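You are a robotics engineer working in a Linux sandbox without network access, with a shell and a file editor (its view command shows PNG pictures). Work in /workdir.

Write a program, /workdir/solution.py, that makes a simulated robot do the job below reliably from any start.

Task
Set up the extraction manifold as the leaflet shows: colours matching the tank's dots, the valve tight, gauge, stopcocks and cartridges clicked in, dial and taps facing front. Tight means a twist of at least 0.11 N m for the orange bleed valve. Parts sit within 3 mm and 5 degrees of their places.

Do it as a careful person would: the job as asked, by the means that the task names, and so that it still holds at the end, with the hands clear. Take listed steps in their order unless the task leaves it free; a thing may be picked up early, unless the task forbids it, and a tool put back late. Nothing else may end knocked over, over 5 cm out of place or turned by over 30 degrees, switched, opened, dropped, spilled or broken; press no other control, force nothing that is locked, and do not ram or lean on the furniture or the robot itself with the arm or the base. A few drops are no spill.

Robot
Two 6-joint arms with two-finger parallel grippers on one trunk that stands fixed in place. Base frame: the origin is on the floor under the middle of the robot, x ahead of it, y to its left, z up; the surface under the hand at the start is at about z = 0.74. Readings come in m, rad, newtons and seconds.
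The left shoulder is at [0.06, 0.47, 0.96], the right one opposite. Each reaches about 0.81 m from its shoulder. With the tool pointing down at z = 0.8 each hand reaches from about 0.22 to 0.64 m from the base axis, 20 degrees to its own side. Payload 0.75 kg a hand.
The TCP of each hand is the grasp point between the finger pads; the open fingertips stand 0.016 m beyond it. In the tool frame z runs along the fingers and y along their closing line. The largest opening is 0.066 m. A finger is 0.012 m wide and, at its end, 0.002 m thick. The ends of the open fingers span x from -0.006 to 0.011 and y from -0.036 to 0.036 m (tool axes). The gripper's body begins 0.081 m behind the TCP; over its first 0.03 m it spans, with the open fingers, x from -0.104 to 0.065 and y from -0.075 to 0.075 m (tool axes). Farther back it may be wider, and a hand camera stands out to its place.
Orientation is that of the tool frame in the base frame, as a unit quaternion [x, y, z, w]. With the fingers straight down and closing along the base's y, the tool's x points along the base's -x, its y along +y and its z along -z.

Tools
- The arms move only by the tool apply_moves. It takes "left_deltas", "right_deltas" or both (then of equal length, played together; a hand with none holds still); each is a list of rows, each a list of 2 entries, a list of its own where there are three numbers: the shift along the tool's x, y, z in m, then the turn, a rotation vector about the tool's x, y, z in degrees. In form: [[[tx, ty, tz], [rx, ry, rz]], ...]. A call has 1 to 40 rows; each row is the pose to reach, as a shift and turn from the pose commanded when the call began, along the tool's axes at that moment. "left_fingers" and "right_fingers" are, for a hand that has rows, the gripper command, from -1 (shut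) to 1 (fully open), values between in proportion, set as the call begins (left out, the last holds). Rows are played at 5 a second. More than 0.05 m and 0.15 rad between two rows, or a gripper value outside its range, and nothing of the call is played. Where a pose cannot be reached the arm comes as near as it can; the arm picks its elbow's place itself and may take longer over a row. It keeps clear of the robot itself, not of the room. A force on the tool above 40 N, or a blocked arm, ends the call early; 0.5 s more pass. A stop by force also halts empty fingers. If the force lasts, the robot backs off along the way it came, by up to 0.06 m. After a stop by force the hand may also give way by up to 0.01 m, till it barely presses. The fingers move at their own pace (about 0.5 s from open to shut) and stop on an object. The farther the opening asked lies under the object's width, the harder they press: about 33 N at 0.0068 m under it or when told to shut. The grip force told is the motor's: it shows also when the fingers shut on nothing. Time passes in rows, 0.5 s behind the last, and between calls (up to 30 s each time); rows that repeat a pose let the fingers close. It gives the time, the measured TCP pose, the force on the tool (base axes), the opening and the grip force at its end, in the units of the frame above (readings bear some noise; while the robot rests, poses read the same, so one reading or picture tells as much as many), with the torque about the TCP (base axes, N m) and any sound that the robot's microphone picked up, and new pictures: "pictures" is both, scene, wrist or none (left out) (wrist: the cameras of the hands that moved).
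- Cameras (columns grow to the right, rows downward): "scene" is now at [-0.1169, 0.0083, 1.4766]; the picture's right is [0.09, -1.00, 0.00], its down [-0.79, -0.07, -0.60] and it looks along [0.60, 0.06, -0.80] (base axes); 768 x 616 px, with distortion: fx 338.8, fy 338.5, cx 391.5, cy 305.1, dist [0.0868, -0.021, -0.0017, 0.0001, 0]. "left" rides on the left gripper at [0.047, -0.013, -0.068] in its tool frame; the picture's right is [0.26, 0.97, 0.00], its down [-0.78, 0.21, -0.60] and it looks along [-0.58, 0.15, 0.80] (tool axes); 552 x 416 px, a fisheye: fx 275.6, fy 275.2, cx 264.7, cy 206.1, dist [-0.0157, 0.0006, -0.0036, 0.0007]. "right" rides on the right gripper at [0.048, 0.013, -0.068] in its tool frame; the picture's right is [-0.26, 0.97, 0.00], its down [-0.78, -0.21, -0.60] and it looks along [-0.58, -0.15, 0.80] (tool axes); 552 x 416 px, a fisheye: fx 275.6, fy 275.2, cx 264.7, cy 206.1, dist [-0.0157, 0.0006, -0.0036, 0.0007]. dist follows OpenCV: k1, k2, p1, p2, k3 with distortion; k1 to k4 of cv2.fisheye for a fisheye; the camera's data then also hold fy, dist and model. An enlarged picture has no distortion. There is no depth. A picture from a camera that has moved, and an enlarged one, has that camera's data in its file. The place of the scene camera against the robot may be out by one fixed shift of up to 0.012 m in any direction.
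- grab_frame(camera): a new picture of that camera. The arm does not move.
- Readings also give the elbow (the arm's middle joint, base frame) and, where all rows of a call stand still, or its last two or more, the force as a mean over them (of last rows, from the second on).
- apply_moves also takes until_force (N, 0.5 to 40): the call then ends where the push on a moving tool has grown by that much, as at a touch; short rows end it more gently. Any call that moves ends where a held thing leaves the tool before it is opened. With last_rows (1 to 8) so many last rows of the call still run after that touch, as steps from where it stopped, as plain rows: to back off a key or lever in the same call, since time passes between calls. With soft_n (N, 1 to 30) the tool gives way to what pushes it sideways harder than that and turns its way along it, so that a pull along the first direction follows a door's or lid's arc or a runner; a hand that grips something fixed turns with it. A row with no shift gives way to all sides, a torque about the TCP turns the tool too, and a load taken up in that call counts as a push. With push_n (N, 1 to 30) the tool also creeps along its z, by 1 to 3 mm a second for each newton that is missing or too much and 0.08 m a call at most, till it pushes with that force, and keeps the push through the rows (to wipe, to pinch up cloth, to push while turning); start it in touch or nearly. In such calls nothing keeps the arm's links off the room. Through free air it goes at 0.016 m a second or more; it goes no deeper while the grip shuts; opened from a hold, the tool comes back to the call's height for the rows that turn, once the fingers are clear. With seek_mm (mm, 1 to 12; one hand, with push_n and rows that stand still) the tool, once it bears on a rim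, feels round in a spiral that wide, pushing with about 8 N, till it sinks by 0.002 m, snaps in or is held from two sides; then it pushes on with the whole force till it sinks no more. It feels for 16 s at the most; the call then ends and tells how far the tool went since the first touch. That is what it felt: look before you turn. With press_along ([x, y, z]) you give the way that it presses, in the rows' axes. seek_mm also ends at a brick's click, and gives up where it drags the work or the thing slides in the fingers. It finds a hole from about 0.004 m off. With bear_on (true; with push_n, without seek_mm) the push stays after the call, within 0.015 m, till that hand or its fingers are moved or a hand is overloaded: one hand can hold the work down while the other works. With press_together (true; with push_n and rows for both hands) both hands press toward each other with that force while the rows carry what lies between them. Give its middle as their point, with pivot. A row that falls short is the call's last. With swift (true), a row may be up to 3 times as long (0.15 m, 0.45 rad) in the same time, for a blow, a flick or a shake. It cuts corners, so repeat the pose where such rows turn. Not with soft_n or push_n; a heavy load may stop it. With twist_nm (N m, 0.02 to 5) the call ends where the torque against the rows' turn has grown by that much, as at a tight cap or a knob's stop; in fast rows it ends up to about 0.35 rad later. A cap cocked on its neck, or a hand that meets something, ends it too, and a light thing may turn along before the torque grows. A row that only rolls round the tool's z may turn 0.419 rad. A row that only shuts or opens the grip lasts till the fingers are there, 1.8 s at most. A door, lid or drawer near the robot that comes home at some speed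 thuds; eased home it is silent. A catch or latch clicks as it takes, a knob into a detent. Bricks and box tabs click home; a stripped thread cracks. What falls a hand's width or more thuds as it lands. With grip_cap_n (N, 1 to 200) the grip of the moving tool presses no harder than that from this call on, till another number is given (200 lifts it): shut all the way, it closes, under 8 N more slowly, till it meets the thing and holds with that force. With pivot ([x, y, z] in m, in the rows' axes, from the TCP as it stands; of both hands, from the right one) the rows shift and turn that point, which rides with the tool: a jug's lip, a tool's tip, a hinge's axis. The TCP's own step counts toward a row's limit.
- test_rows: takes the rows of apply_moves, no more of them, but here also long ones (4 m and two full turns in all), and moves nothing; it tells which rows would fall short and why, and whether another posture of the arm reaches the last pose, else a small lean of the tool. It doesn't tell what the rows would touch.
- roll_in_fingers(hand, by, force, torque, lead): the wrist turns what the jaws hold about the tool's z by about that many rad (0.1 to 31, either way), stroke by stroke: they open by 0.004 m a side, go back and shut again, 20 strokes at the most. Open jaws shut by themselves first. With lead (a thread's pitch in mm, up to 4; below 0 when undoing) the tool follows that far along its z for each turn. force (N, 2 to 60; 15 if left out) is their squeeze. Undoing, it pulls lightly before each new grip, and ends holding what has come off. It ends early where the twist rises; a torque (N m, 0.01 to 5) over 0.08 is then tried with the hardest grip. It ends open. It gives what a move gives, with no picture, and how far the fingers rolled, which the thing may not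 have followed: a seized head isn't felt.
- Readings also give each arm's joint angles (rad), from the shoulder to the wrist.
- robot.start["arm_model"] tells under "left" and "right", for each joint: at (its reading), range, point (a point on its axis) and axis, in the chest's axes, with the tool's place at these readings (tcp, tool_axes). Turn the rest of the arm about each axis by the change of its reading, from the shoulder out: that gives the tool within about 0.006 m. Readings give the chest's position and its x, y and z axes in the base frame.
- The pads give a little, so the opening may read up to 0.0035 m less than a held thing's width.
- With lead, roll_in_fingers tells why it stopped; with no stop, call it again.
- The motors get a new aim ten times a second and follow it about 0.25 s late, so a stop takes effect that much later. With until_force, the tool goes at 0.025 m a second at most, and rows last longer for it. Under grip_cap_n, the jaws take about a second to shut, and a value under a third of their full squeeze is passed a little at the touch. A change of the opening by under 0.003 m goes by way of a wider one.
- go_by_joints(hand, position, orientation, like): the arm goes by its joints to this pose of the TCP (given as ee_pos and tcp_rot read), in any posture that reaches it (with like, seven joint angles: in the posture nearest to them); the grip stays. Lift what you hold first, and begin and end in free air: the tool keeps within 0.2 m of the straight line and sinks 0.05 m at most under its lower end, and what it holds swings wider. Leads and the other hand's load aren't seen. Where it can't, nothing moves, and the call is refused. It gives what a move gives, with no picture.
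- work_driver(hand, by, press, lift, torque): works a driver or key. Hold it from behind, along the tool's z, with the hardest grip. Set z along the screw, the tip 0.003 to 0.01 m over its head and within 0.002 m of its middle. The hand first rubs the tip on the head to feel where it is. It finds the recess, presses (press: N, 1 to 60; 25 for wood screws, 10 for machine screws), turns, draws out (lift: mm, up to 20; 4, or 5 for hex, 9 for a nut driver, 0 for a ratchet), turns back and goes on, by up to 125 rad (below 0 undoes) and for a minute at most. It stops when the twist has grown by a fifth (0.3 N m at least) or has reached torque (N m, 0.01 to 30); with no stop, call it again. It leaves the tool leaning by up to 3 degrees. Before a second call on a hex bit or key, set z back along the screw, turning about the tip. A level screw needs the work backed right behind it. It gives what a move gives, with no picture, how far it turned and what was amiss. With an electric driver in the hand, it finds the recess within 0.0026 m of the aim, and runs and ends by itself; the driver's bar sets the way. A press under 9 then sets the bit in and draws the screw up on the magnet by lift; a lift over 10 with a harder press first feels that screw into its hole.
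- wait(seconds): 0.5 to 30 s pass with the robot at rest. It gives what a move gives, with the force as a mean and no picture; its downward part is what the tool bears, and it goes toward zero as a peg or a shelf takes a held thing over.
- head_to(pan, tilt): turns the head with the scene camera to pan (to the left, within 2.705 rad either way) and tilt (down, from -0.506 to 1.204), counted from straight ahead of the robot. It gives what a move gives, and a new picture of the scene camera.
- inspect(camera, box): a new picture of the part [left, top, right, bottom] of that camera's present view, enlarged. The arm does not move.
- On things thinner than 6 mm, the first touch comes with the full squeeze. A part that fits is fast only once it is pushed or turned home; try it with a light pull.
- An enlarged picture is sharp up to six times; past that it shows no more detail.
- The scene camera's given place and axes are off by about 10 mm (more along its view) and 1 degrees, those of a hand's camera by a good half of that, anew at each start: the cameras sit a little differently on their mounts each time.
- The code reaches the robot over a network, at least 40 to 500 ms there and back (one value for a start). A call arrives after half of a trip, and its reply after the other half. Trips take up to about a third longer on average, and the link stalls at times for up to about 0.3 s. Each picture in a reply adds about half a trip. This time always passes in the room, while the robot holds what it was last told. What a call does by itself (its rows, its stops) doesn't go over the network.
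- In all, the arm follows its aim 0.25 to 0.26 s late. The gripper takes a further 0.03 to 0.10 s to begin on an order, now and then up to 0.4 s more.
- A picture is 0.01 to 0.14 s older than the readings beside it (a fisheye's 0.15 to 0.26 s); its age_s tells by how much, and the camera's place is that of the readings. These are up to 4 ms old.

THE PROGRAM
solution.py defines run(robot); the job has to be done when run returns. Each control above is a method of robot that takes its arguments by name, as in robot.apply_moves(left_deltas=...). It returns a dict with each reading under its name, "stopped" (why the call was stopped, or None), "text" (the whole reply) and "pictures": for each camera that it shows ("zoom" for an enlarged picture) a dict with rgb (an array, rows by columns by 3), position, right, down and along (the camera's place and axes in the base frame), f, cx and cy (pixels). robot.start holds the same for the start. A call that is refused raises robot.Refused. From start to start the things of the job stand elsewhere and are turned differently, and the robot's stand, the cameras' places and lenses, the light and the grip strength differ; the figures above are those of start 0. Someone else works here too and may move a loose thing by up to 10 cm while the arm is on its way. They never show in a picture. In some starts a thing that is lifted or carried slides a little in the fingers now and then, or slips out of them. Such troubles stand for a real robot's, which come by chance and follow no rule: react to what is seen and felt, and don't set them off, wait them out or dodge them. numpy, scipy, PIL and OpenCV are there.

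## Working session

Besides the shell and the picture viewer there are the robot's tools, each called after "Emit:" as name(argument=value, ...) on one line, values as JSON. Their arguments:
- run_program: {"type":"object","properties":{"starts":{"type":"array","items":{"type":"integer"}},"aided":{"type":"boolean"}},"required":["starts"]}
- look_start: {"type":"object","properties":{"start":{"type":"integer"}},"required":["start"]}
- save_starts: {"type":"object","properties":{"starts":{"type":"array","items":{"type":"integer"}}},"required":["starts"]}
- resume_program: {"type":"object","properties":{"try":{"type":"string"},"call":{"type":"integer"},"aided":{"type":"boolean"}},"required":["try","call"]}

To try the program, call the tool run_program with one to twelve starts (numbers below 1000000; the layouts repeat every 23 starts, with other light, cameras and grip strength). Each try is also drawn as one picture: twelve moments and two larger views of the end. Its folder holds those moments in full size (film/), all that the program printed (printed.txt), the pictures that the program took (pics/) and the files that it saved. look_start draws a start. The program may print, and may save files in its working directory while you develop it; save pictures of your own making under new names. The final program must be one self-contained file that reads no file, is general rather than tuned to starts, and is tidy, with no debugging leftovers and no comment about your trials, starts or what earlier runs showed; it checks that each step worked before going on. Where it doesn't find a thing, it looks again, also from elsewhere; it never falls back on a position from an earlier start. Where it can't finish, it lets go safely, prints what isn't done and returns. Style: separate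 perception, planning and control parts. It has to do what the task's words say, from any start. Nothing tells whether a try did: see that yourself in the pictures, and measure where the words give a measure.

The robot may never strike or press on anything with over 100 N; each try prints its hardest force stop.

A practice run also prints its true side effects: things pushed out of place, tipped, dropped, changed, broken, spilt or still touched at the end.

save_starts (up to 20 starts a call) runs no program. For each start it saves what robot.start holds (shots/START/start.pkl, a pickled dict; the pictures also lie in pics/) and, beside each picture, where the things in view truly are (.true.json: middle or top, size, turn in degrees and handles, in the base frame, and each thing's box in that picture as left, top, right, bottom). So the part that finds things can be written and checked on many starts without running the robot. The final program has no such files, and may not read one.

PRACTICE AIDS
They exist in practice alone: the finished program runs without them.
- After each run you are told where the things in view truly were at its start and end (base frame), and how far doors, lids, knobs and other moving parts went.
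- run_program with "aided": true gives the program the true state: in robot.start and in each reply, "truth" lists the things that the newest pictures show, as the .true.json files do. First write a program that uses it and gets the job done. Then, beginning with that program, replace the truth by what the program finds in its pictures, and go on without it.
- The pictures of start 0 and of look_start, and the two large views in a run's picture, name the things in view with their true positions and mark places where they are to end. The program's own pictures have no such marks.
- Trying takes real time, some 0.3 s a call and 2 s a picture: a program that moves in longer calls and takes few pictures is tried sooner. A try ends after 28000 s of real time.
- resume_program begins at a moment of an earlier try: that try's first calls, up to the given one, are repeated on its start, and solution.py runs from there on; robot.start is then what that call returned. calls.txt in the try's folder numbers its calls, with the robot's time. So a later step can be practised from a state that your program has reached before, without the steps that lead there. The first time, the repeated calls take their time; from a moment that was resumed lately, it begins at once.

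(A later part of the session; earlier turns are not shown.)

```bash
cd /workdir; cat dev/src/i_job.py
```

```text
class Mover:
    """Takes the hands from place to place. While one works, the other waits at its side."""

    def __init__(self, link, planner):
        self.planner, self.world, self.parked = planner, planner.world, set()
        self.hands = {side: Hand(link, arm) for side, arm in self.world.arms.items()}

    def go(self, side, T, **options):
        """Take a hand to a pose. False where there is no free way."""
        hand = self.hands[side]
        path = self.planner.way(side, hand.angles_for(T))
        if path:
            self.parked.discard(side)
            hand.follow(path, **options)
        return bool(path)

    def park(self, *sides):
        for side in sides:
            places = (pose([0.27, 0.42 * SIDES[side], z], leaning(0, 0.15)) for z in (1.03, 1.1))
            if side not in self.parked and not any(self.go(side, T) for T in places):
                raise Mishap('no free way to the side was found')
            self.parked.add(side)

    def travel(self, side, T, **options):
        """Take a hand to a pose, if need be by way of its side, once the other is out of the way."""
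        self.park(*(other for other in SIDES if other != side))
        if not self.go(side, T, **options):
            self.park(side)
            if not self.go(side, T, **options):
                raise Mishap('no free way was found')

    def peer(self, side, point, distance, heading, lean):
        """Bring a hand's camera to look at a point, leaning more if need be. False where it cannot."""
        arm = self.world.arms[side]
        for more in (0, 0.15, 0.3, 0.45):
            R = leaning(heading, lean + more)
            T = pose(point - R @ (arm.camera.local[:3, 3] + unit([-0.12, 0, 1]) * distance), R)
            goal = arm.angles_for(T)
            if arm.chain.room(goal) > 0.08 and self.planner.gap(side, T) > 15 * MM and self.planner.way(side, goal):
                self.travel(side, T)
                return True
        return False

    def get_clear(self, side):
        """From wherever a mishap left it, take a hand up and away."""
        hand, load = self.hands[side], self.world.load(side)
        if load and hand.arm.width < 1.5 * MM:
            self.world.lose(load)
        if self.world.load(side):
            hand.shift(EZ * float(np.clip(self.world.tank.world[2, 3] + 0.15 - load.points()[:, 2].min(), 0, load.kind.rise)))
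        else:
            hand.grip(min(hand.arm.width + 8 * MM, WIDEST), grip_cap_n=200)
            hand.shift(-hand.arm.tool.world[:3, 2] * 35 * MM)
        hand.shift(EZ * 30 * MM)


class Scout:
    """Gets to know the room and the robot's own errors, and seeks what is lost."""

    def __init__(self, link, mover):
        self.link, self.mover, self.world, self.finder = link, mover, mover.world, Finder(mover.world)

    def prepare(self):
        world, eyes = self.world, self.world.eyes
        self.mover.park(*SIDES)
        picture = self.link.call('head_to', pan=0.0, tilt=0.88)['pictures']['scene']
        world.put(world.camera, camera_pose(picture), spread((9, 9, 18), 0.7))
        eyes.balances['scene'] = eyes.zoom('scene', Finder.FIELD).balance([world.table])
        self.finder.chart_table()
        self.finder.survey()
        for side, hand in self.mover.hands.items():
            eyes.balances[side] = eyes.zoom(side, Finder.FIELD * [1, 0.25, 1] + EY * 0.3 * SIDES[side]).balance(world.scenery())
            for opening in (16 * MM, WIDEST):
                hand.grip(opening)
                world.study_fingers(side)
        if not world.tank.found:
            self.search(world.tank)
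        for side in SIDES:
            self.calibrate(side)
        self.mover.park(*SIDES)
        self.finder.chart_table()
        world.back.state, world.back.parent = world.back.world, None

    def calibrate(self, side):
        """Look at known things from several postures, so that the arm's offsets come out."""
        world, s = self.world, SIDES[side]
        near = [thing for thing in ([world.mat, *world.of_kind('rack'), *world.of_kind('lid')] if s > 0 else [world.tray]) if thing.found]
        near = min(near, key=lambda thing: norm(thing.middle() - world.arms[side].chain.shoulder), default=world.tank)
        for target, offset, distance, heading, lean in ((world.tank, (0, s * 0.05, 0.09), 0.25, -0.6, 0.6),
                                                        (world.tank, (0, s * 0.1, 0.09), 0.22, -1.3, 0.5),
                                                        (near, (0, 0, 0.06), 0.25, 0.2, 0.3)):
            if self.mover.peer(side, target.world[:3, 3] + offset, distance, s * heading, lean):
                upright = [part for part in world.parts.values() if part.found and part is not target and part.world[2, 2] > 0.9]
                cases = [{}, {world.arms[side].joints: np.eye(6) * (1.5 * DEG) ** 2}]
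                world.study([target], [side], cases=cases, besides=upright * (target is near), least=0.45)

    def search(self, thing):
        """Look for a lost thing with the hands' cameras: where it was last, then all over the table."""
        world = self.world
        spots = [np.array([x, y, TABLE_TOP + 0.03]) for x in (0.36, 0.5, 0.64) for y in (-0.42, -0.21, 0, 0.21, 0.42)]
        for spot in sorted(spots, key=lambda spot: norm(spot - thing.world[:3, 3])):
            side = 'left' if spot[1] > 0 else 'right'
            outward = spot - world.arms[side].chain.shoulder
            if self.mover.peer(side, spot, 0.32, math.atan2(outward[1], outward[0]), 0.1):
                self.finder.find_lost(side, spot + 0.13 * np.array([[-1, -1, 0], [-1, 1, 0], [1, -1, 0], [1, 1, 0]]))
            if thing.found:
                return
        raise Mishap('it is not found')


class Fitter:
    """What the hands do with a part. Each step raises a Mishap where it does not work."""

    HOVER, WATCH, ASKEW = 3.5 * MM, 14 * MM, 3 * DEG
    KNOB_OPENING, KNOB_GRIP, PITCH, THREAD, TIGHT = 34 * MM, 18, 1 * MM, 4 * MM, 0.11

    def __init__(self, mover, finder):
        self.mover, self.world, self.planner, self.hands, self.finder = mover, mover.world, mover.planner, mover.hands, finder
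        self.attempt = None

    def approach(self, part, leg):
        """Bring the hand over a part and look at it. False where it lies otherwise than was planned for."""
        world, hand, planned = self.world, self.hands[leg.side], part.world @ leg.grasp
        self.attempt = leg.side, planned
        watch = shifted(planned, leg.taking.back + EZ * 20 * MM)
        if hand.chain.room(hand.arm.angles_for(watch)) < 0.02:
            watch = shifted(planned, leg.taking.back)
        self.mover.travel(leg.side, watch, **hand.fingers(leg.taking.opening))
        near = [thing for thing in (world.tank, world.tray) if thing.found and Obstacles([thing]).gaps(part.points()).min() < 15 * MM]
        cases = [{part: part.slid(0.3, 1)}, {part: part.slid(0.3 if part.parent else 5, 10)}]
        trusted, least = part.sure or part.world[2, 2] > 0.9, 0.45 if part.sure or part.bulky else 0.55
        seen = trusted and world.study([part], [leg.side], cases=cases, besides=near + world.riders(part), least=least)
        if not (seen or world.stuck(part)):
            view = not part.bulky and world.eyes.zoom(leg.side, part.points(), 30 * MM)
            if not (view and self.finder.pin(part, view, apply(part.world, part.shape.heart(part.paint)))):
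                world.lose(part)
                raise Mishap('it is not seen where it was')
        first, part.sure = not part.sure, True
        step, cost = step_between(planned, part.world @ leg.grasp), leg.taking.cost
        leg.taking = self.planner.leaving(leg.side, part, part.world @ leg.grasp, part.world, leg.width)
        as_planned = norm(step[:3]) < 6 * MM and norm(step[3:]) < 0.12 and leg.taking and leg.taking.cost < cost + 1
        return as_planned and not (first and self.in_seat(part))

    def grasp(self, part, leg):
        hand = self.hands[leg.side]
        if abs(hand.arm.width - leg.taking.opening) > 2 * MM:
            hand.grip(leg.taking.opening)
        hand.arrive(part.world @ leg.grasp, leg.taking.back)
        hand.grip(0, grip_cap_n=200)
        if abs(hand.arm.width + PAD_GIVE - leg.width) > 2.5 * MM:
            part.sure = False
            raise Mishap('the fingers did not shut on it')
        self.world.belief.attach(part, hand.arm.tool)

    def take(self, part, leg):
        """Grasp a part and lift it. False where it then sits otherwise in the fingers than was planned for."""
        self.grasp(part, leg)
        if part.fast:
            raise Mishap('it has clicked in where it stood')
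        lift = part.kind.rise if self.world.misfit(part)[0] < 20 * MM else 0
        self.hands[leg.side].shift(EZ * max(lift, Planner.LIFT))
        self.look_in_hand(part, [leg.side], (1, 4, 9))
        slip = step_between(leg.grasp, inv(part.local))
        return norm(slip[:3]) < 4 * MM and norm(slip[3:]) < 7 * DEG

    def look_in_hand(self, part, cameras, slips, carrier=None, mouth=None):
        """See how the part sits in the fingers, after one of these slips, and where its carrier is if one is given."""
        targets = [part, carrier] if carrier else [part]
        cases = [{part: part.slipped(slip)} for slip in slips]
        if carrier:
            cases = [{**case, carrier: carrier.slid(0.3, 0.1)} for case in cases]
            cases.append({part: part.slipped(1), carrier: carrier.slid(6, 2)})
        aim = part.points() if mouth is None else np.vstack([part.points(), mouth])
        part.sure = self.world.study(targets, cameras, aim, cases, least=0.4 if mouth is None else 0.33)
        if not part.sure:
            raise Mishap('it is not seen in the fingers, or its seat is not')

    def bring(self, part, leg):
        """Carry the part until it hovers exactly over its spot. Gives the tool's pose for each height over that."""
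        hand, carrier, drop = self.hands[leg.side], leg.spot.carrier, leg.spot.drop
        spot = Frame(inv(carrier.world) @ leg.spot.place, carrier) if carrier else Frame(leg.spot.place)
        depth, rise = (part.kind.depth, part.kind.rise) if carrier else (0, 30 * MM)

        def tool_at(height):
            return shifted(spot.world, EZ * height) @ inv(part.local)

        def look():
            mouth = apply(spot.world, [[0, 0, depth], [0, 0, depth - 8 * MM]])
            self.look_in_hand(part, [leg.side, 'scene'] if carrier else [leg.side], (0.2, 1.5, 4, 9), carrier, mouth)
            if norm(step_between(hand.arm.tool.world, tool_at(0))[3:]) > 20 * DEG:
                raise Mishap('it has turned in the fingers')

        self.attempt = leg.side, tool_at(0)
        self.mover.travel(leg.side, tool_at(rise))
        if rise > depth + self.WATCH + 20 * MM:
            hand.follow(hand.line(tool_at(depth + self.WATCH + 10 * MM)))
        hand.arrive(tool_at(depth + self.WATCH), EZ * 10 * MM)
        look()
        leaving = self.planner.leaving(leg.side, part, tool_at(drop), shifted(spot.world, EZ * drop), leg.width)
        if not leaving or leaving.cost > 6:
            raise Mishap('there is no room for the hand as it holds the part')
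        for attempt in range(5):
            hand.arrive(tool_at(depth + self.HOVER), EZ * 10 * MM)
            if attempt == 0 and carrier:
                look()
            if not carrier or norm((inv(spot.world) @ part.world)[:2, 3]) < 0.5 * MM:
                break
        return tool_at

    @staticmethod
    def lower(hand, tool_at, drop=0.0):
        """Let the part down until it bears lightly, or has only its drop to go. Gives how far short of that it stays."""
        def height():
            return hand.arm.tool.world[2, 3] - tool_at(drop)[2, 3]

        aim, step = height(), 8 * MM
        while aim > (0 if drop else -5 * MM) and height() - aim < (3.5 if aim >= 0 else 1.5) * MM:
            aim, step = max(aim - step, 0) if aim > 0 else aim - 1.7 * MM, 14 * MM
            hand.stroke(hand.angles_for(tool_at(drop + aim)), free=False)
        return height()

    @staticmethod
    def click(hand, part, tool_at, aims):
        """Push a part until it snaps in: by small strokes to these heights (mm), which are gentlest, and then by feel."""
        for aim in () if part.fast else aims:
            hand.stroke(hand.angles_for(tool_at(aim * MM)), free=False)
            if part.fast or hand.arm.tool.world[2, 3] - tool_at(0)[2, 3] > 5.5 * MM:
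                break
        for force in (9, 14):
            if not part.fast:
                hand.press(force, seek_mm=2.5)
        if not part.fast:
            raise Mishap('it did not click')

    def enter(self, hand, part, tool_at):
        """Put a stem into a port that does not click. If it bears on the rim, feel for the hole."""
        inside = part.kind.depth - 3.5 * MM
        if self.lower(hand, tool_at) > inside:
            hand.arrive(tool_at(part.kind.depth + self.HOVER), EZ * 10 * MM)
            hand.press(8, seek_mm=2.5)
        if hand.arm.tool.world[2, 3] - tool_at(0)[2, 3] > inside:
            raise Mishap('it did not go down')

    def place(self, part, leg):
        hand, spot = self.hands[leg.side], leg.spot
        tool_at = self.bring(part, leg)
        if spot.final and part.kind.clicks:
            self.click(hand, part, tool_at, (2.5, 0, -1.5, -3, -5) if part.kind.name == 'cartridge' else ())
        elif spot.carrier and part.kind.name in ('valve', 'stopcock'):
            self.enter(hand, part, tool_at)
        elif self.lower(hand, tool_at, spot.drop) > (min(4 * MM, 0.4 * (part.kind.depth - spot.drop)) if spot.carrier else 10 * MM):
            raise Mishap('it did not go down')
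        self.let_go(part, spot.carrier, max(hand.arm.tool.world[2, 3] - tool_at(0)[2, 3], 0) if spot.drop else 0)

    def let_go(self, part, carrier, fall=0.0):
        """Open the fingers, draw back, and see how the part stands after it has slid down so far."""
        world, side = self.world, self.world.holder(part)
        hand, width = self.hands[side], world.arms[side].width + PAD_GIVE
        world.belief.attach(part, None)
        access = self.planner.leaving(side, part, hand.arm.tool.world, part.world, width)
        access = access or Access(width + 6 * MM, -hand.arm.tool.world[:3, 2] * Planner.BACK, 0)
        hand.grip(access.opening)
        part.state = shifted(part.state, -EZ * fall)
        hand.shift(access.back)
        cases = [{part: part.moved(part.world, shift, turn)} for shift, turn in ((1, (2, 2, 5)), (4, (8, 8, 15)))]
        if carrier:
            cases = [{**case, carrier: carrier.slid(0.7, 0.3)} for case in cases]
        besides = world.riders(part) + ([carrier] if carrier else [])
        if not (world.study([part], [side, 'scene'], cases=cases, besides=besides) or world.stuck(part)):
            world.lose(part)
            raise Mishap('it did not stay where it was put')

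    def in_seat(self, part):
        """Whether the part is in its seat, though it may be turned there, or not be home."""
        aside, above, tilt, _ = self.world.misfit(part)
        if self.world.stuck(part):
            return aside < 10 * MM
        return aside < 2.2 * MM and abs(above) < (7 if part.name == 'valve' else 3) * MM and tilt < 4.5 * DEG

    def faces_front(self, part):
        """Whether a dial or a tap is turned well enough. The more it has been twisted, the less is asked."""
        return abs(self.world.misfit(part)[3]) < self.ASKEW + min(part.twists, 4) * 0.3 * DEG

    def press_home(self, part, leg):
        """Turn a part that stands in its seat as the leg says, and click it in. It may lag the fingers as it did last time."""
        world, hand = self.world, self.hands[leg.side]
        before, turn = world.misfit(part)[3], step_between(part.world, leg.spot.place)[5]
        turn = 0.0 if self.faces_front(part) else turn + np.sign(turn) * part.lag
        self.grasp(part, leg)
        if turn:
            turns = np.linspace(0, turn, math.ceil(abs(turn) / (8 * DEG)) + 1)[1:]
            angles = hand.angles_for(np.array([part.world @ pose(rotation=rot_z(some)) @ inv(part.local) for some in turns]))
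            hand.follow(angles)
            hand.stroke(angles[-1], free=False)
            part.twists += 1
        faced = hand.arm.tool.world
        try:
            self.click(hand, part, lambda height: shifted(faced, EZ * height), (-1.5, -3))
        except Mishap:
            world.blame_mate(part)
            raise
        self.let_go(part, leg.spot.carrier)
        part.lag = float(np.clip(0.7 * np.sign(turn) * wrap(before + turn - world.misfit(part)[3]), 0, 8 * DEG))

    def tighten(self, valve):
        """Turn the valve down stroke by stroke. The grip is light, so that it slips soon after the valve is tight.

        Two idle strokes, and those while it still runs freely, tell how much of the twist is the arm's own friction. The
        strokes drag the tank a little, so there is a look after every few, and the next ones draw it back.
        """
        world, idle, torques, self.attempt = self.world, [], [], None
        side, arc = self.planner.swing(valve, self.KNOB_OPENING)
        if side is None or len(arc) < 6:
            raise Mishap('there is no room to turn it')
        hand, sink = self.hands[side], (len(arc) - 2) * 5 / 360 * self.PITCH

        def look():
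            sunk = valve.moved(valve.world, (0.3, 0.3, 2), 1)
            cases = [{world.tank: world.tank.slid(shift, shift / 3), valve: sunk} for shift in (1, 6)]
            if not world.study([valve, world.tank], [side, 'scene'], valve.points(), cases):
                world.lose(valve)
                raise Mishap('it is not seen in its port')
            return world.misfit(valve)[1]

        def sweep(origin, pull):
            tools = origin @ arc[1::2]
            tools[:, :3, 3] += np.linspace(0, pull, len(tools))
            reply = hand.follow(hand.angles_for(tools), rest=3)
            along = hand.arm.tool.world[:3, 2]
            return reply[f'{side}_wrist_torque'] @ along / along[2]

        def turn(origin, pull):
            hand.grip(0, grip_cap_n=self.KNOB_GRIP)
            if abs(hand.arm.width + PAD_GIVE - valve.kind.widths[0]) > 3 * MM:
                raise Mishap('the fingers did not shut on it')
            torques.append(sweep(origin, pull))
            hand.grip(self.KNOB_OPENING, grip_cap_n=200)

        def twists(count):
            return np.array(torques[-count:]) - np.median(idle + torques[:max(int((thread - 1.5 * MM) / sink), 0)])

        def done():
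            beyond = (len(torques) * sink - thread) / self.PITCH
            firm = beyond > 0.15 and len(torques) > 2 and twists(3).min() > self.TIGHT and twists(3).mean() > self.TIGHT + 0.04
            return firm or beyond > 2.5

        world.belief.attach(valve, world.tank)
        self.mover.travel(side, shifted(pose(valve.world[:3, 3]) @ arc[0], EZ * 30 * MM), **hand.fingers(self.KNOB_OPENING))
        left = look()
        thread = self.THREAD if left > 1.2 * MM else self.PITCH / 2
        home = Frame(inv(world.camera.world) @ world.seat(valve), world.camera)
        while not done():
            pull = np.clip((home.world - world.seat(valve))[:3, 3] * [1, 1, 0] / 4, -1.5 * MM, 1.5 * MM)
            for k in range(4):
                origin = pose(world.seat(valve)[:3, 3] + EZ * (max(thread - len(torques) * sink, 0) - MM))
                if k == 0:
                    hand.arrive(origin @ arc[0], EZ * 30 * MM)
                else:
                    hand.follow(hand.angles_for(origin @ arc[-3:1:-2]))
                    hand.stroke(hand.angles_for(origin @ arc[0]))
                if len(idle) < 2:
                    idle.append(sweep(origin, pull))
                else:
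                    turn(origin, pull)
                if done():
                    break
            hand.shift(EZ * 30 * MM)
            left = look()
        valve.fast = left < 1.5 * MM and max(np.median(twists(3)), np.median(twists(7))) > self.TIGHT
        if not valve.fast:
            raise Mishap('it did not get tight')

    def put_away(self, part):
        """Set a held part down gently on the free table, and leave it there."""
        side, T = self.world.holder(part), self.planner.aside(part)
        if T is None:
            raise Mishap('no place to set it down was found')
        self.mover.travel(side, shifted(T, EZ * 35 * MM))
        self.lower(self.hands[side], lambda height: shifted(T, EZ * height))
        self.world.lose(part)
        self.mover.get_clear(side)
        self.mover.park(side)


# ======================================================================================
# The job
# ======================================================================================


class Job:
    """Fits the parts in the leaflet's order. Each step is chosen by the part's state, so that a mishap is made good."""

    ORDER = ('valve', 'gauge', 'rack', 'tube', 'lid', 'stopcock', 'cartridge')
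    MISHAPS, STEPS = 6, 30

    def __init__(self, robot):
        link = Link(robot)
        self.world = World(link)
        self.planner = Planner(self.world)
        self.mover = Mover(link, self.planner)
        self.scout = Scout(link, self.mover)
        self.fitter = Fitter(self.mover, self.scout.finder)

    def step(self, part):
        world, fitter = self.world, self.fitter
        if not part.found:
            return self.scout.search(part)
        held = world.holder(part)
        there = not held and part.sure and fitter.in_seat(part)
        if there and part.name == 'valve' and not part.fast:
            return fitter.tighten(part)
        home = there and (part.fast or not part.kind.clicks)
        if home and fitter.faces_front(part):
            return world.accept(part)
        settled = not held and part.kind.clicks and fitter.in_seat(part)
        leg = self.planner.twist(part) if settled else self.planner.leg(part)
        if leg is None:
            raise Mishap('no way to grasp and place it was found')
        if held:
            fitter.place(part, leg)
        elif fitter.approach(part, leg):
            if settled:
                fitter.press_home(part, leg)
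            elif fitter.take(part, leg):
                fitter.place(part, leg)
        return None

    def recover(self, part, mishaps):
        """After a mishap. A part that is still held is lifted for one more try; else the hands clear the view for a review."""
        world = self.world
        if self.fitter.attempt:
            part.shunned.append(self.fitter.attempt)
        self.fitter.attempt = None
        was_near = world.misfit(part)[0] < 20 * MM
        if world.holder(part) and world.stuck(part):
            self.fitter.let_go(part, world.carrier(part)[0])
        busy = [side for side in SIDES if side not in self.mover.parked]
        for side in busy:
            self.mover.get_clear(side)
        if world.holder(part) and mishaps == 1:
            return
        self.mover.park(*busy)
        if world.holder(part) and mishaps > 2 and (not part.sure or self.planner.leg(part) is None):
            self.fitter.put_away(part)
        if was_near and not part.found:
            self.scout.finder.try_seat(part)
        self.scout.finder.review()

    def install(self, part):
        self.world.in_work, mishaps, upset = part, 0, False
        for _ in range(self.STEPS):
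            try:
                if upset:
                    self.recover(part, mishaps)
                    upset = False
                if mishaps < self.MISHAPS:
                    self.step(part)
            except Mishap as mishap:
                print(f'{part.name}: {mishap}')
                mishaps, upset = mishaps + 1, True
            if part.seated or mishaps >= self.MISHAPS + 3 * upset:
                break
        part.failures = 0 if part.seated else part.failures + 1
        if not part.seated:
            self.withdraw()

    def withdraw(self):
        """Put down what is held, and take the hands to their sides."""
        for side, _ in itertools.product(SIDES, range(5)):
            try:
                if self.world.load(side):
                    self.fitter.put_away(self.world.load(side))
                self.mover.park(side)
            except Mishap as mishap:
                print(f'{side} hand: {mishap}')

    def complete(self, parts, failures):
        """Install the parts that are not seated, and any that come loose meanwhile, unless they have failed so often."""
        for part in parts * 4:
            if not part.seated and part.failures < failures:
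                self.install(part)

    def work(self):
        self.scout.prepare()
        begun = []
        for name in self.ORDER:
            for part in self.planner.order(self.world.of_kind(name)):
                begun.insert(0, part)
                self.complete(begun, 1)
            self.complete(begun, 2)
            if not all(part.seated for part in begun):
                return
        self.mover.park(*SIDES)
        self.scout.finder.check_lid()
        self.complete(begun, 2)

    def run(self):
        try:
            self.work()
        except (Mishap, np.linalg.LinAlgError) as mishap:
            print(f'Stopped: {mishap}')
        self.withdraw()
        undone = [part.name for part in self.world.parts.values() if not part.seated]
        print('Not done: ' + ', '.join(undone) if undone else 'The manifold is set up.')


def run(robot):
    Job(robot).run()
```

```bash
cd /workdir; cat dev/src/f_world.py dev/src/f_zfind.py
```

```text
class Thing(Frame):
    """A thing in the room. It is sought by its main paint, in each of its attitudes."""

    def __init__(self, name, shape, paint=None, attitudes=()):
        super().__init__(shape=shape)
        self.name, self.paint, self.attitudes, self.found = name, paint, attitudes, paint is None
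        self.bulky = shape.reach > 0.1

    def points(self):
        return apply(self.world, self.shape.hull)

    def middle(self):
        return apply(self.world, self.shape.middle)

    def moved(self, place, shift, turn):
        """The covariance of the thing's pose if it moved by about so many mm and degrees in the axes of a place."""
        A = carry(place, self.world)
        return A @ spread(shift, turn) @ A.T

    def slid(self, shift, turn):
        """The same, if it slid on what it stands on."""
        return self.moved(pose(self.middle()), (shift, shift, 0.1 + 0.02 * shift), (0.05, 0.05, turn))


class Part(Thing):
    """A thing that has a seat. It is fast once it has clicked or is tight, and sure once its attitude is beyond doubt."""

    def __init__(self, kind, colour=None):
        name = f'{COLOURS[colour]} {kind.name}' if colour else kind.name
        attitudes = [rot_z(yaw) @ rest for rest in kind.rests
                     for yaw in (Kind.HEADINGS[:1] if kind.round and abs(rest[2, 2]) > 0.9 else Kind.HEADINGS) * DEG]
        super().__init__(name, kind.shape(colour), colour or kind.paint, attitudes)
        self.kind, self.colour = kind, colour
        self.seated = self.fast = self.sure = self.popped = False
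        self.shunned, self.failures, self.twists, self.lag = [], 0, 0, 0.0

    def slipped(self, amount):
        """The covariance of the held part's pose if it slipped between the fingertips by about so many mm."""
        pinch = self.parent.world @ pose(FINGERTIP - EZ * Kind.DEPTH)
        rolled = self.moved(self.world, 0, (0, 0, 0 if self.kind.round or self.bulky else 4 * amount))
        return self.moved(pinch, amount * np.array([1, 0.4, 1]), amount * np.array([1.5, 3, 1.5])) + rolled


class World:
    """All that is believed of the room, and the looks that improve it."""

    def __init__(self, link):
        start = link.robot.start
        self.belief = Belief()
        self.arms = {side: Arm(side, start, self.belief) for side in SIDES}
        link.listener = self.read
        self.camera = Frame()
        self.eyes = Eyes(link, {'scene': self.camera, **{side: arm.camera for side, arm in self.arms.items()}})
        self.table = Thing('table', slab_shape((-550, 550), (-900, 900), (-40, 0), TABLE))
        self.table.state = pose((0.55, 0, TABLE_TOP))
        self.stand = Thing('stand', slab_shape((-300, 185), (-700, 700), (700, 840), ROBOT))
        self.back = Thing('leaflet and tub', slab_shape((205, 400), (-480, 330), (0, 300), GLASS), GLASS)
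        facing = [rot_z(yaw * DEG) for yaw in range(-40, 41, 10)]
        self.tank = Thing('tank', tank_shape(), WHITE, facing)
        self.tray = Thing('tray', tray_shape(), GREY, facing)
        self.mat = Thing('mat', mat_shape(), GREY, facing)
        self.back.parent = self.tank
        self.parts, self.in_work = {}, None
        for kind in make_kinds().values():
            for colour in COLOURS if kind.name in ('tube', 'stopcock', 'cartridge') else [None]:
                self.parts[kind.name, colour] = Part(kind, colour)

    def things(self, besides=None):
        fixed = [self.table, self.stand, self.back, self.tank, self.tray, self.mat]
        return [thing for thing in fixed + list(self.parts.values()) if thing.found and thing is not besides]

    def scenery(self):
        return self.things() + [piece for arm in self.arms.values() for piece in arm.body]

    def of_kind(self, name):
        return [part for part in self.parts.values() if part.kind.name == name]

    def load(self, side):
        return next((part for part in self.parts.values() if part.parent is self.arms[side].tool), None)

    def holder(self, part):
        return next((side for side, arm in self.arms.items() if part.parent is arm.tool), None)

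    def riders(self, thing):
        return [part for part in self.parts.values() if part is not thing and part.rides_on(thing)]

    def stuck(self, part):
        """Whether a part must stay in its seat: it is fast there, or a cartridge is fast on it."""
        return part.fast or (part.kind.clicks and bool(self.riders(part)))

    def in_holder(self, place):
        return self.tray.found and np.linalg.norm(apply(self.tray.world, self.tray.shape.base) - place[:3, 3], axis=1).min() < 4 * MM

    def inland(self, points):
        """How far points are from the edge of the table; below zero beyond it."""
        return (self.table.shape.high - np.abs(apply(inv(self.table.world), points)))[..., :2].min(-1)

    def put(self, thing, place, cov):
        """Forget what was known of the thing's pose, and believe this."""
        thing.state, thing.parent, thing.found = place.copy(), None, True
        self.belief.doubt(thing, cov, keep=0)

    def lose(self, part):
        self.put(part, part.world, spread(100, 60))
        part.found = part.seated = part.sure = False

    def read(self, reply):
        for side, arm in self.arms.items():
            if f'{side}_ee_pos' in reply:
                arm.read(reply)
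        for sound in reply['text'].partition('heard: ')[2].partition('\n')[0].split(', '):
            self.hear(sound)

    def mate(self, part):
        """The cartridge that is on a stopcock, or the stopcock that is under a cartridge; else None."""
        mate = self.parts.get(({'stopcock': 'cartridge', 'cartridge': 'stopcock'}.get(part.kind.name), part.colour))
        return mate if mate and norm((mate.world - part.world)[:2, 3]) < 10 * MM else None

    def hear(self, sound):
        """A snap is the part in work clicking in, or else its mate. A pop is the nearest part coming loose, likeliest a stopcock."""
        part = self.in_work
        if sound == 'snap' and part:
            (part.fast and self.mate(part) or part).fast = True
        fast = [other for other in self.parts.values() if other.fast and other.kind.clicks]
        if sound == 'pop' and part and fast:
            loose = min(fast, key=lambda other: norm((other.world - part.world)[:2, 3]) + 20 * MM * other.kind.round)
            self.belief.doubt(loose, spread(0.5, (1, 1, 6)))
            loose.fast, loose.seated, loose.popped = False, False, True

    def blame_mate(self, part):
        """A part does not click, though it is home. If one of the pair has popped, the loose one is its mate."""
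        mate = self.mate(part)
        if mate and mate.fast and (part.popped or mate.popped):
            part.fast, mate.fast, mate.seated = True, False, False

    def carrier(self, part):
        """What a part sits on in the end, and its pose there."""
        y, rack = SEATS.get(part.colour, 0), self.parts['rack', None]
        carrier, y, z = {
            'valve': (self.tank, PORT_Y, PORT_TOP - 11),
            'gauge': (self.tank, -PORT_Y, PORT_TOP - 11),
            'rack': (self.tank, 0, TANK_FLOOR),
            'tube': (rack, y * np.sign(rack.world[1, 1]), RACK_FLOOR),
            'lid': (self.tank, 0, RIM - LID_SKIRT),
            'stopcock': (self.parts['lid', None], y, LID_PORT - 5.8),
            'cartridge': (self.parts.get(('stopcock', part.colour)), 0, STOPCOCK_TOP - 7)}[part.kind.name]
        return carrier, pose((0, y * MM, z * MM))

    def seat(self, part):
        carrier, local = self.carrier(part)
        return carrier.world @ local

    def misfit(self, part):
        """How far a part is off its seat: sideways, upward, in tilt and in turn."""
        D = inv(self.seat(part)) @ part.world
        turn = 0.0 if part.kind.round else min(wrap(math.atan2(D[1, 0], D[0, 0]) - part.kind.yaws), key=abs)
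        return norm(apply(D, EZ * part.kind.depth / 2)[:2]), D[2, 3], angle_between(D[:3, 2], EZ), turn

    def as_seated(self, part, turn=0.0):
        """The part's pose in its seat if it faces as it does now, or is turned by so much."""
        D = inv(self.seat(part)) @ part.world
        return self.seat(part) @ pose(rotation=rot_z(math.atan2(D[1, 0], D[0, 0]) + turn))

    def accept(self, part):
        """The part is seated: it is where its seat lets it be, and rides on its carrier from now on."""
        carrier, wanted = self.carrier(part)[0], self.as_seated(part)
        play = {'rack': (3, 0.1), 'tube': (1, 1.5), 'lid': (0.8, 0.1)}.get(part.kind.name, (0.3, 0.7))
        self.belief.doubt(part, np.diag(step_between(part.world, wanted) / 2) ** 2)
        self.belief.observe(part, carrier, part.world, wanted, spread((play[0], play[0], 0.4), (play[1], play[1], 30)))
        self.belief.attach(part, carrier)
        part.seated = True

    def study(self, targets, cameras, aim=None, cases=({},), besides=(), least=0.4):
        """Look at the targets, and at some things besides, and correct what is believed. False where they are not seen.

        Each case tells, as a covariance for each, how things may have moved unseen. The first cases are the likelier.
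        """
        belief, sightings = self.belief, []
        aim = np.vstack([thing.points() for thing in targets]) if aim is None else aim
        for name in cameras:
            unsure = belief.between(targets[0], self.eyes.cameras[name], pose(aim.mean(0)))
            first, last = (math.sqrt((unsure + case.get(targets[0], 0)).diagonal()[:3].max()) for case in (cases[0], cases[-1]))
            view = self.eyes.zoom(name, aim, max(8 * MM + 2 * first, last))
            if view:
                sightings.append((view, [*targets, *besides, *(self.arms[name].fingers if name in self.arms else [])]))
        known, best = belief.cov, (least, None, None)
        for k, case in enumerate(cases):
            belief.cov = known.copy()
            for thing, cov in case.items():
                belief.doubt(thing, cov)
            fit = Fit(belief, sightings, self.scenery()).hunt().run()
            first, *rest = (fit.support(thing) for thing in targets)
            worth = min([first[0]] + [1.5 * share for share, count in rest if count >= 12])
            worth -= 0.05 * k + 0.1 * max(fit.surprise() - 6, 0)
            fit.undo()
            if worth > best[0]:
                best = worth, fit, belief.cov
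            if best[0] > 0.7:
                break
        belief.cov = best[2] if best[1] else known
        if best[1] is None:
            return False
        best[1].keep()
        if isinstance(targets[0], Part) and len(targets[0].kind.mistakes):
            self.turn_to_match(targets[0], best[1])
        return True

    def turn_to_match(self, part, fit):
        """An outline says little about the way a dial or a tap faces. Turn the part if its paints and edges show another."""
        turns, gains = np.r_[np.array([-15, 0, 15]) * DEG, part.kind.mistakes], 0
        for view, _ in fit.sightings:
            size = part.shape.reach * view.f / norm(part.middle() - view.camera.world[:3, 3])
            chart = Chart(view, [thing for thing in self.scenery() if thing is not part], max(size / 25, 1.5))
            rates = [chart.rate(part, part.world @ pose(rotation=rot_z(turn)))[0] for turn in turns]
            gains = gains + np.array(rates) / chart.span(part.shape.reach, part.middle()) ** 2
        if gains.max() < gains[:3].max() + 0.12:
            return
        state, known = part.state, self.belief.cov.copy()
        self.belief.doubt(part, spread(3, (4, 4, 10)), keep=0)
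        part.nudge(np.r_[0, 0, 0, EZ * turns[gains.argmax()]])
        turned = Fit(self.belief, fit.sightings, self.scenery()).hunt().run()
        if turned.support(part)[0] > fit.support(part)[0] - 0.02:
            turned.keep()
        else:
            turned.undo()
            part.state, self.belief.cov = state, known

    def study_fingers(self, side):
        """Learn how the hand's camera sits from where it sees the fingers."""
        arm = self.arms[side]
        aim = np.vstack([apply(finger.world, finger.shape.corners[0]) for finger in arm.fingers])
        fit = Fit(self.belief, [(self.eyes.zoom(side, aim, 12 * MM), arm.fingers)], arm.fingers).hunt(3000).run((20, 14, 9, 5, 4))
        fit.keep() if min(fit.support(finger)[0] for finger in arm.fingers) > 0.6 else fit.undo()


class Finder:
    """Looks for things whose places are not known."""

    FIELD = np.array([(x, y, TABLE_TOP + z) for x in (0.22, 0.78) for y in (-0.75, 0.75) for z in (0, 0.1)])

    def __init__(self, world):
        self.world = world

    def allowed(self, points):
        """Where a thing may be: over the table, and short of the leaflet and the tub."""
        inside = (self.world.inland(points) > 10 * MM) & (points[..., 0] < 0.85)
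        if self.world.tank.found:
            own = apply(inv(self.world.tank.world), points)[..., :2]
            inside &= ~((own > self.world.back.shape.low[:2]) & (own[..., 1:] < self.world.back.shape.high[1])).all(-1)
        return inside

    def floor(self, thing, points):
        """The height of what the thing would rest on at each point."""
        world, heights = self.world, np.full(len(points), TABLE_TOP)
        if thing in (world.tank, world.tray, world.mat):
            return heights + (BOARD + thing.shape.low[2]) * (thing is not world.tank)
        for other in world.things(thing):
            if other in (world.tray, world.mat) or (other.bulky and other.attitudes and not thing.bulky):
                heights = np.maximum(heights, other.world[2, 3] + other.shape.deck(apply(inv(other.world), points)))
        return heights

    def settle(self, thing, place, eye):
        """The place, moved along the line of sight until the thing rests."""
        middle, lowest = apply(place, thing.shape.middle), apply(place, thing.shape.hull)[:, 2].min()
        levels = TABLE_TOP + np.arange(0.14, -0.001, -0.002)
        shifts = np.outer((levels - lowest) / (middle - eye)[2], middle - eye)
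        feet = apply(place, thing.shape.hull[:8]) if thing.bulky else middle[None]
        floors = self.floor(thing, (shifts[:, None] + feet).reshape(-1, 3)).reshape(len(levels), -1).mean(1)
        level = floors[np.argmax(np.abs(floors - levels) < 1.01 * MM)] if not thing.bulky else floors[-3]
        return shifted(place, (middle - eye) * (level - lowest) / (middle - eye)[2])

    def merit(self, gain, share, place):
        """The worth of a guess by what it explains. A part likelier stands than lies, and likeliest in a holder."""
        odds = 1.0 if place[2, 2] < 0.9 else 1.4 if self.world.in_holder(place) else 1.1
        return gain * abs(share) * odds

    def guesses(self, chart, thing, pixel, slide, every):
        """The thing's likeliest places round a pixel, the best first, each after how much it explains."""
        heart, eye, found = thing.shape.heart(thing.paint), chart.view.camera.world[:3, 3], []
        for R in thing.attitudes[::every]:
            height = TABLE_TOP + BOARD + R[2] @ heart - (thing.shape.hull @ R[2]).min()
            place = pose(chart.view.at_height(pixel, height) - R @ heart, R)
            found.append(chart.rate(thing, place, slide * thing.shape.reach))
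        places = [place for _, _, place in sorted(found, key=lambda guess: -self.merit(*guess))]
        rests = [round(place[2, 2], 1) for place in places]
        places = [place for k, place in enumerate(places) if k < 12 // every or rests[k] not in rests[:k]]
        step = 1.9 / chart.span(1, places[0][:3, 3])
        found = [chart.rate(thing, self.settle(thing, place, eye), step) for place in places]
        return sorted(found, key=lambda guess: -self.merit(*guess))

    def suppose(self, thing, place, camera):
        """Believe that the thing rests about here, as the camera saw it."""
        world = self.world
        world.put(thing, place, spread(1000, 60))
        middle = thing.middle()
        ray = pose(middle, frame_along(middle - camera.world[:3, 3]))
        across = 5 if thing.bulky else 1.5
        world.belief.observe(thing, camera, ray, ray, spread((across, across, 1000), 60))
        if not isinstance(thing, Part):
            doubt = spread((1000, 1000, 0.3), (0.1, 0.1, 4))
        elif thing.bulky:
            doubt = spread((1000, 1000, 4), (4, 4, 5))
        elif abs(place[2, 2]) > 0.9:
            doubt = spread((1000, 1000, 1), (1.5, 1.5, 10))
        else:
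            doubt = spread((1000, 1000, 2), (12, 5, 8))
        level = pose(middle, frame_along(EZ, place[:3, 2]))
        world.belief.observe(thing, None, level, level, doubt)

    def fit(self, thing, view, place):
        self.suppose(thing, place, view.camera)
        return Fit(self.world.belief, [(view, [thing])], self.world.scenery()).hunt(500).run()

    def trial(self, thing, view, point, last=None):
        """Fit the likeliest places round a point of a near view. Gives the best after its worth, if it is good enough.

        An attitude like that of the last place is favoured.
        """
        before, others = thing.world, [other for other in self.world.scenery() if other is not thing]
        grain = thing.shape.reach / (40 if thing.bulky else 25) * view.f / norm(point - view.camera.world[:3, 3])
        chart, tried, best = Chart(view, others, max(grain, 2)), [], (0, None)
        area = chart.span(MM, point) ** 2
        for gain, share, place in self.guesses(chart, thing, view.project(point), 0.2 if thing.bulky else 0.6, 1):
            if len(tried) == 4 or 3 * self.merit(gain / area, share, place) < best[0] or share < 0.03:
                break
            if all(norm(step_between(place, other) / [0.02, 0.02, 0.02, 0.45, 0.45, 0.45]) > 1 for other in tried):
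                tried.append(place)
                fit = self.fit(thing, view, place)
                seen, (support, count) = inv(view.camera.world) @ thing.world, fit.support(thing)
                fit.undo()
                gain, share, _ = chart.rate(thing, view.camera.world @ seen)
                alike = last is not None and norm(step_between(last, place)[3:]) < 40 * DEG
                worth = self.merit(gain / area, share, place) * (0.5 + support) * (1.2 if alike else 1)
                if share > 0.1 and support > 0.45 and count >= 12 and share + support > 0.8 and worth > best[0]:
                    best = worth, place
        thing.state, thing.found = before, False
        return best

    def pin(self, thing, view, point):
        """Believe the best place round a point of a near view, if it is good enough."""
        _, place = self.trial(thing, view, point, thing.world if thing.found else None)
        if place is not None:
            self.fit(thing, view, place).keep()
        return thing.found

    def leads(self, thing, camera, wide):
        """Near views of the places where a wide view suggests the thing, each with the point of its main paint."""
        chart = Chart(wide, self.world.scenery(), 3 if thing.bulky else 1.5)
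        every = max(1, len(thing.attitudes) // 24)
        found = [self.guesses(chart, thing, pixel, 0.8, every)[0] for pixel in chart.spots(thing, self.allowed)]
        tried = []
        for _, share, place in sorted(found, key=lambda guess: -guess[0] * guess[1] ** 2):
            heart = apply(place, thing.shape.heart(thing.paint))
            new = all(norm(heart - other) > 0.5 * thing.shape.reach for other in tried)
            if new and len(tried) < 4 and share > 0.05 and self.allowed(heart):
                tried.append(heart)
                view = self.world.eyes.zoom(camera, apply(place, thing.shape.hull), 30 * MM)
                if view:
                    yield view, heart

    def find(self, things, camera, wide):
        """Look for things that may be taken for one another. All are tried at all leads, and the best matches come first."""
        offers = [(self.trial(thing, view, heart)[0], thing, view, heart)
                  for thing in things for view, heart in self.leads(thing, camera, wide)]
        for worth, thing, view, heart in sorted(offers, key=lambda offer: -offer[0]):
            if worth > 0 and not thing.found:
                self.pin(thing, view, heart)

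    def chart_table(self):
        world = self.world
        world.table.state, (x, y) = Chart(world.eyes.zoom('scene', self.FIELD), [], 3).table()
        world.table.shape = slab_shape((-x, x), (-y, y), (-40, 0), TABLE)

    def find_lost(self, camera, area):
        """Look over an area for all that is not found, the larger before the smaller."""
        world = self.world
        groups = [[world.tank], world.of_kind('lid'), world.of_kind('rack'), [world.tray], [world.mat]]
        groups += [[part for part in world.parts.values() if part.paint == paint] for paint in (ORANGE, *COLOURS, GLOSSY)]
        groups = [[thing for thing in group if not thing.found] for group in groups]
        wide = any(groups) and world.eyes.zoom(camera, area)
        for group in groups if wide else []:
            self.find(group, camera, wide)

    def survey(self):
        """Find things from the scene camera: the tank first, then what is round it."""
        world = self.world
        if not world.tank.found:
            self.find([world.tank], 'scene', world.eyes.zoom('scene', self.FIELD))
            world.back.found = world.tank.found
        if world.tank.found:
            self.find_lost('scene', world.tank.world[:3, 3] + [[-0.22, -0.56, 0], [-0.22, 0.56, 0], [0.25, 0, 0.08]])
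        self.find_lost('scene', self.FIELD)

    def review(self):
        """Check from the scene camera that the loose things are where they are believed to be; if not, seek them.

        The parts of its colour are sought anew with a lost one, for they may have been taken for it.
        """
        world = self.world
        for thing in (world.tank, world.tray, world.mat):
            cases = [{thing: thing.slid(shift, shift / 3)} for shift in (0.5, 8, 45)]
            thing.found = thing.found and world.study([thing], ['scene'], cases=cases, besides=world.riders(thing), least=0.35)
        self.check_lid()
        loose = [part for part in world.parts.values() if part.parent is None and not part.fast]
        for part in loose:
            if part.found and not world.study([part], ['scene'], cases=[{part: part.slid(0.3, 1)}], least=0.35):
                world.lose(part)
        missed = [part.colour for part in loose if part.colour and not part.found]
        for part in loose:
            if part.colour in missed and not part.sure:
                world.lose(part)
        self.survey()

    def check_lid(self):
        """See whether the lid, once seated, is still in the tank."""
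        world, lid = self.world, self.world.parts['lid', None]
        cases = [{world.tank: world.tank.slid(3, 1), lid: lid.moved(lid.world, (shift, shift, 2), 1)} for shift in (3, 15)]
        if lid.seated and world.study([lid, world.tank], ['scene'], cases=cases, besides=world.riders(lid)):
            if world.misfit(lid)[0] < 6 * MM:
                world.accept(lid)
            else:
                lid.seated = False

    def try_seat(self, part):
        """Whether a lost part is seen in its seat."""
        world = self.world
        world.put(part, world.seat(part), spread(1000, 60))
        world.belief.observe(part, world.carrier(part)[0], part.world, part.world, spread((1, 1, 3), (2, 2, 15)))
        if not world.study([part], ['scene'], least=0.55):
            world.lose(part)
        return part.found
```

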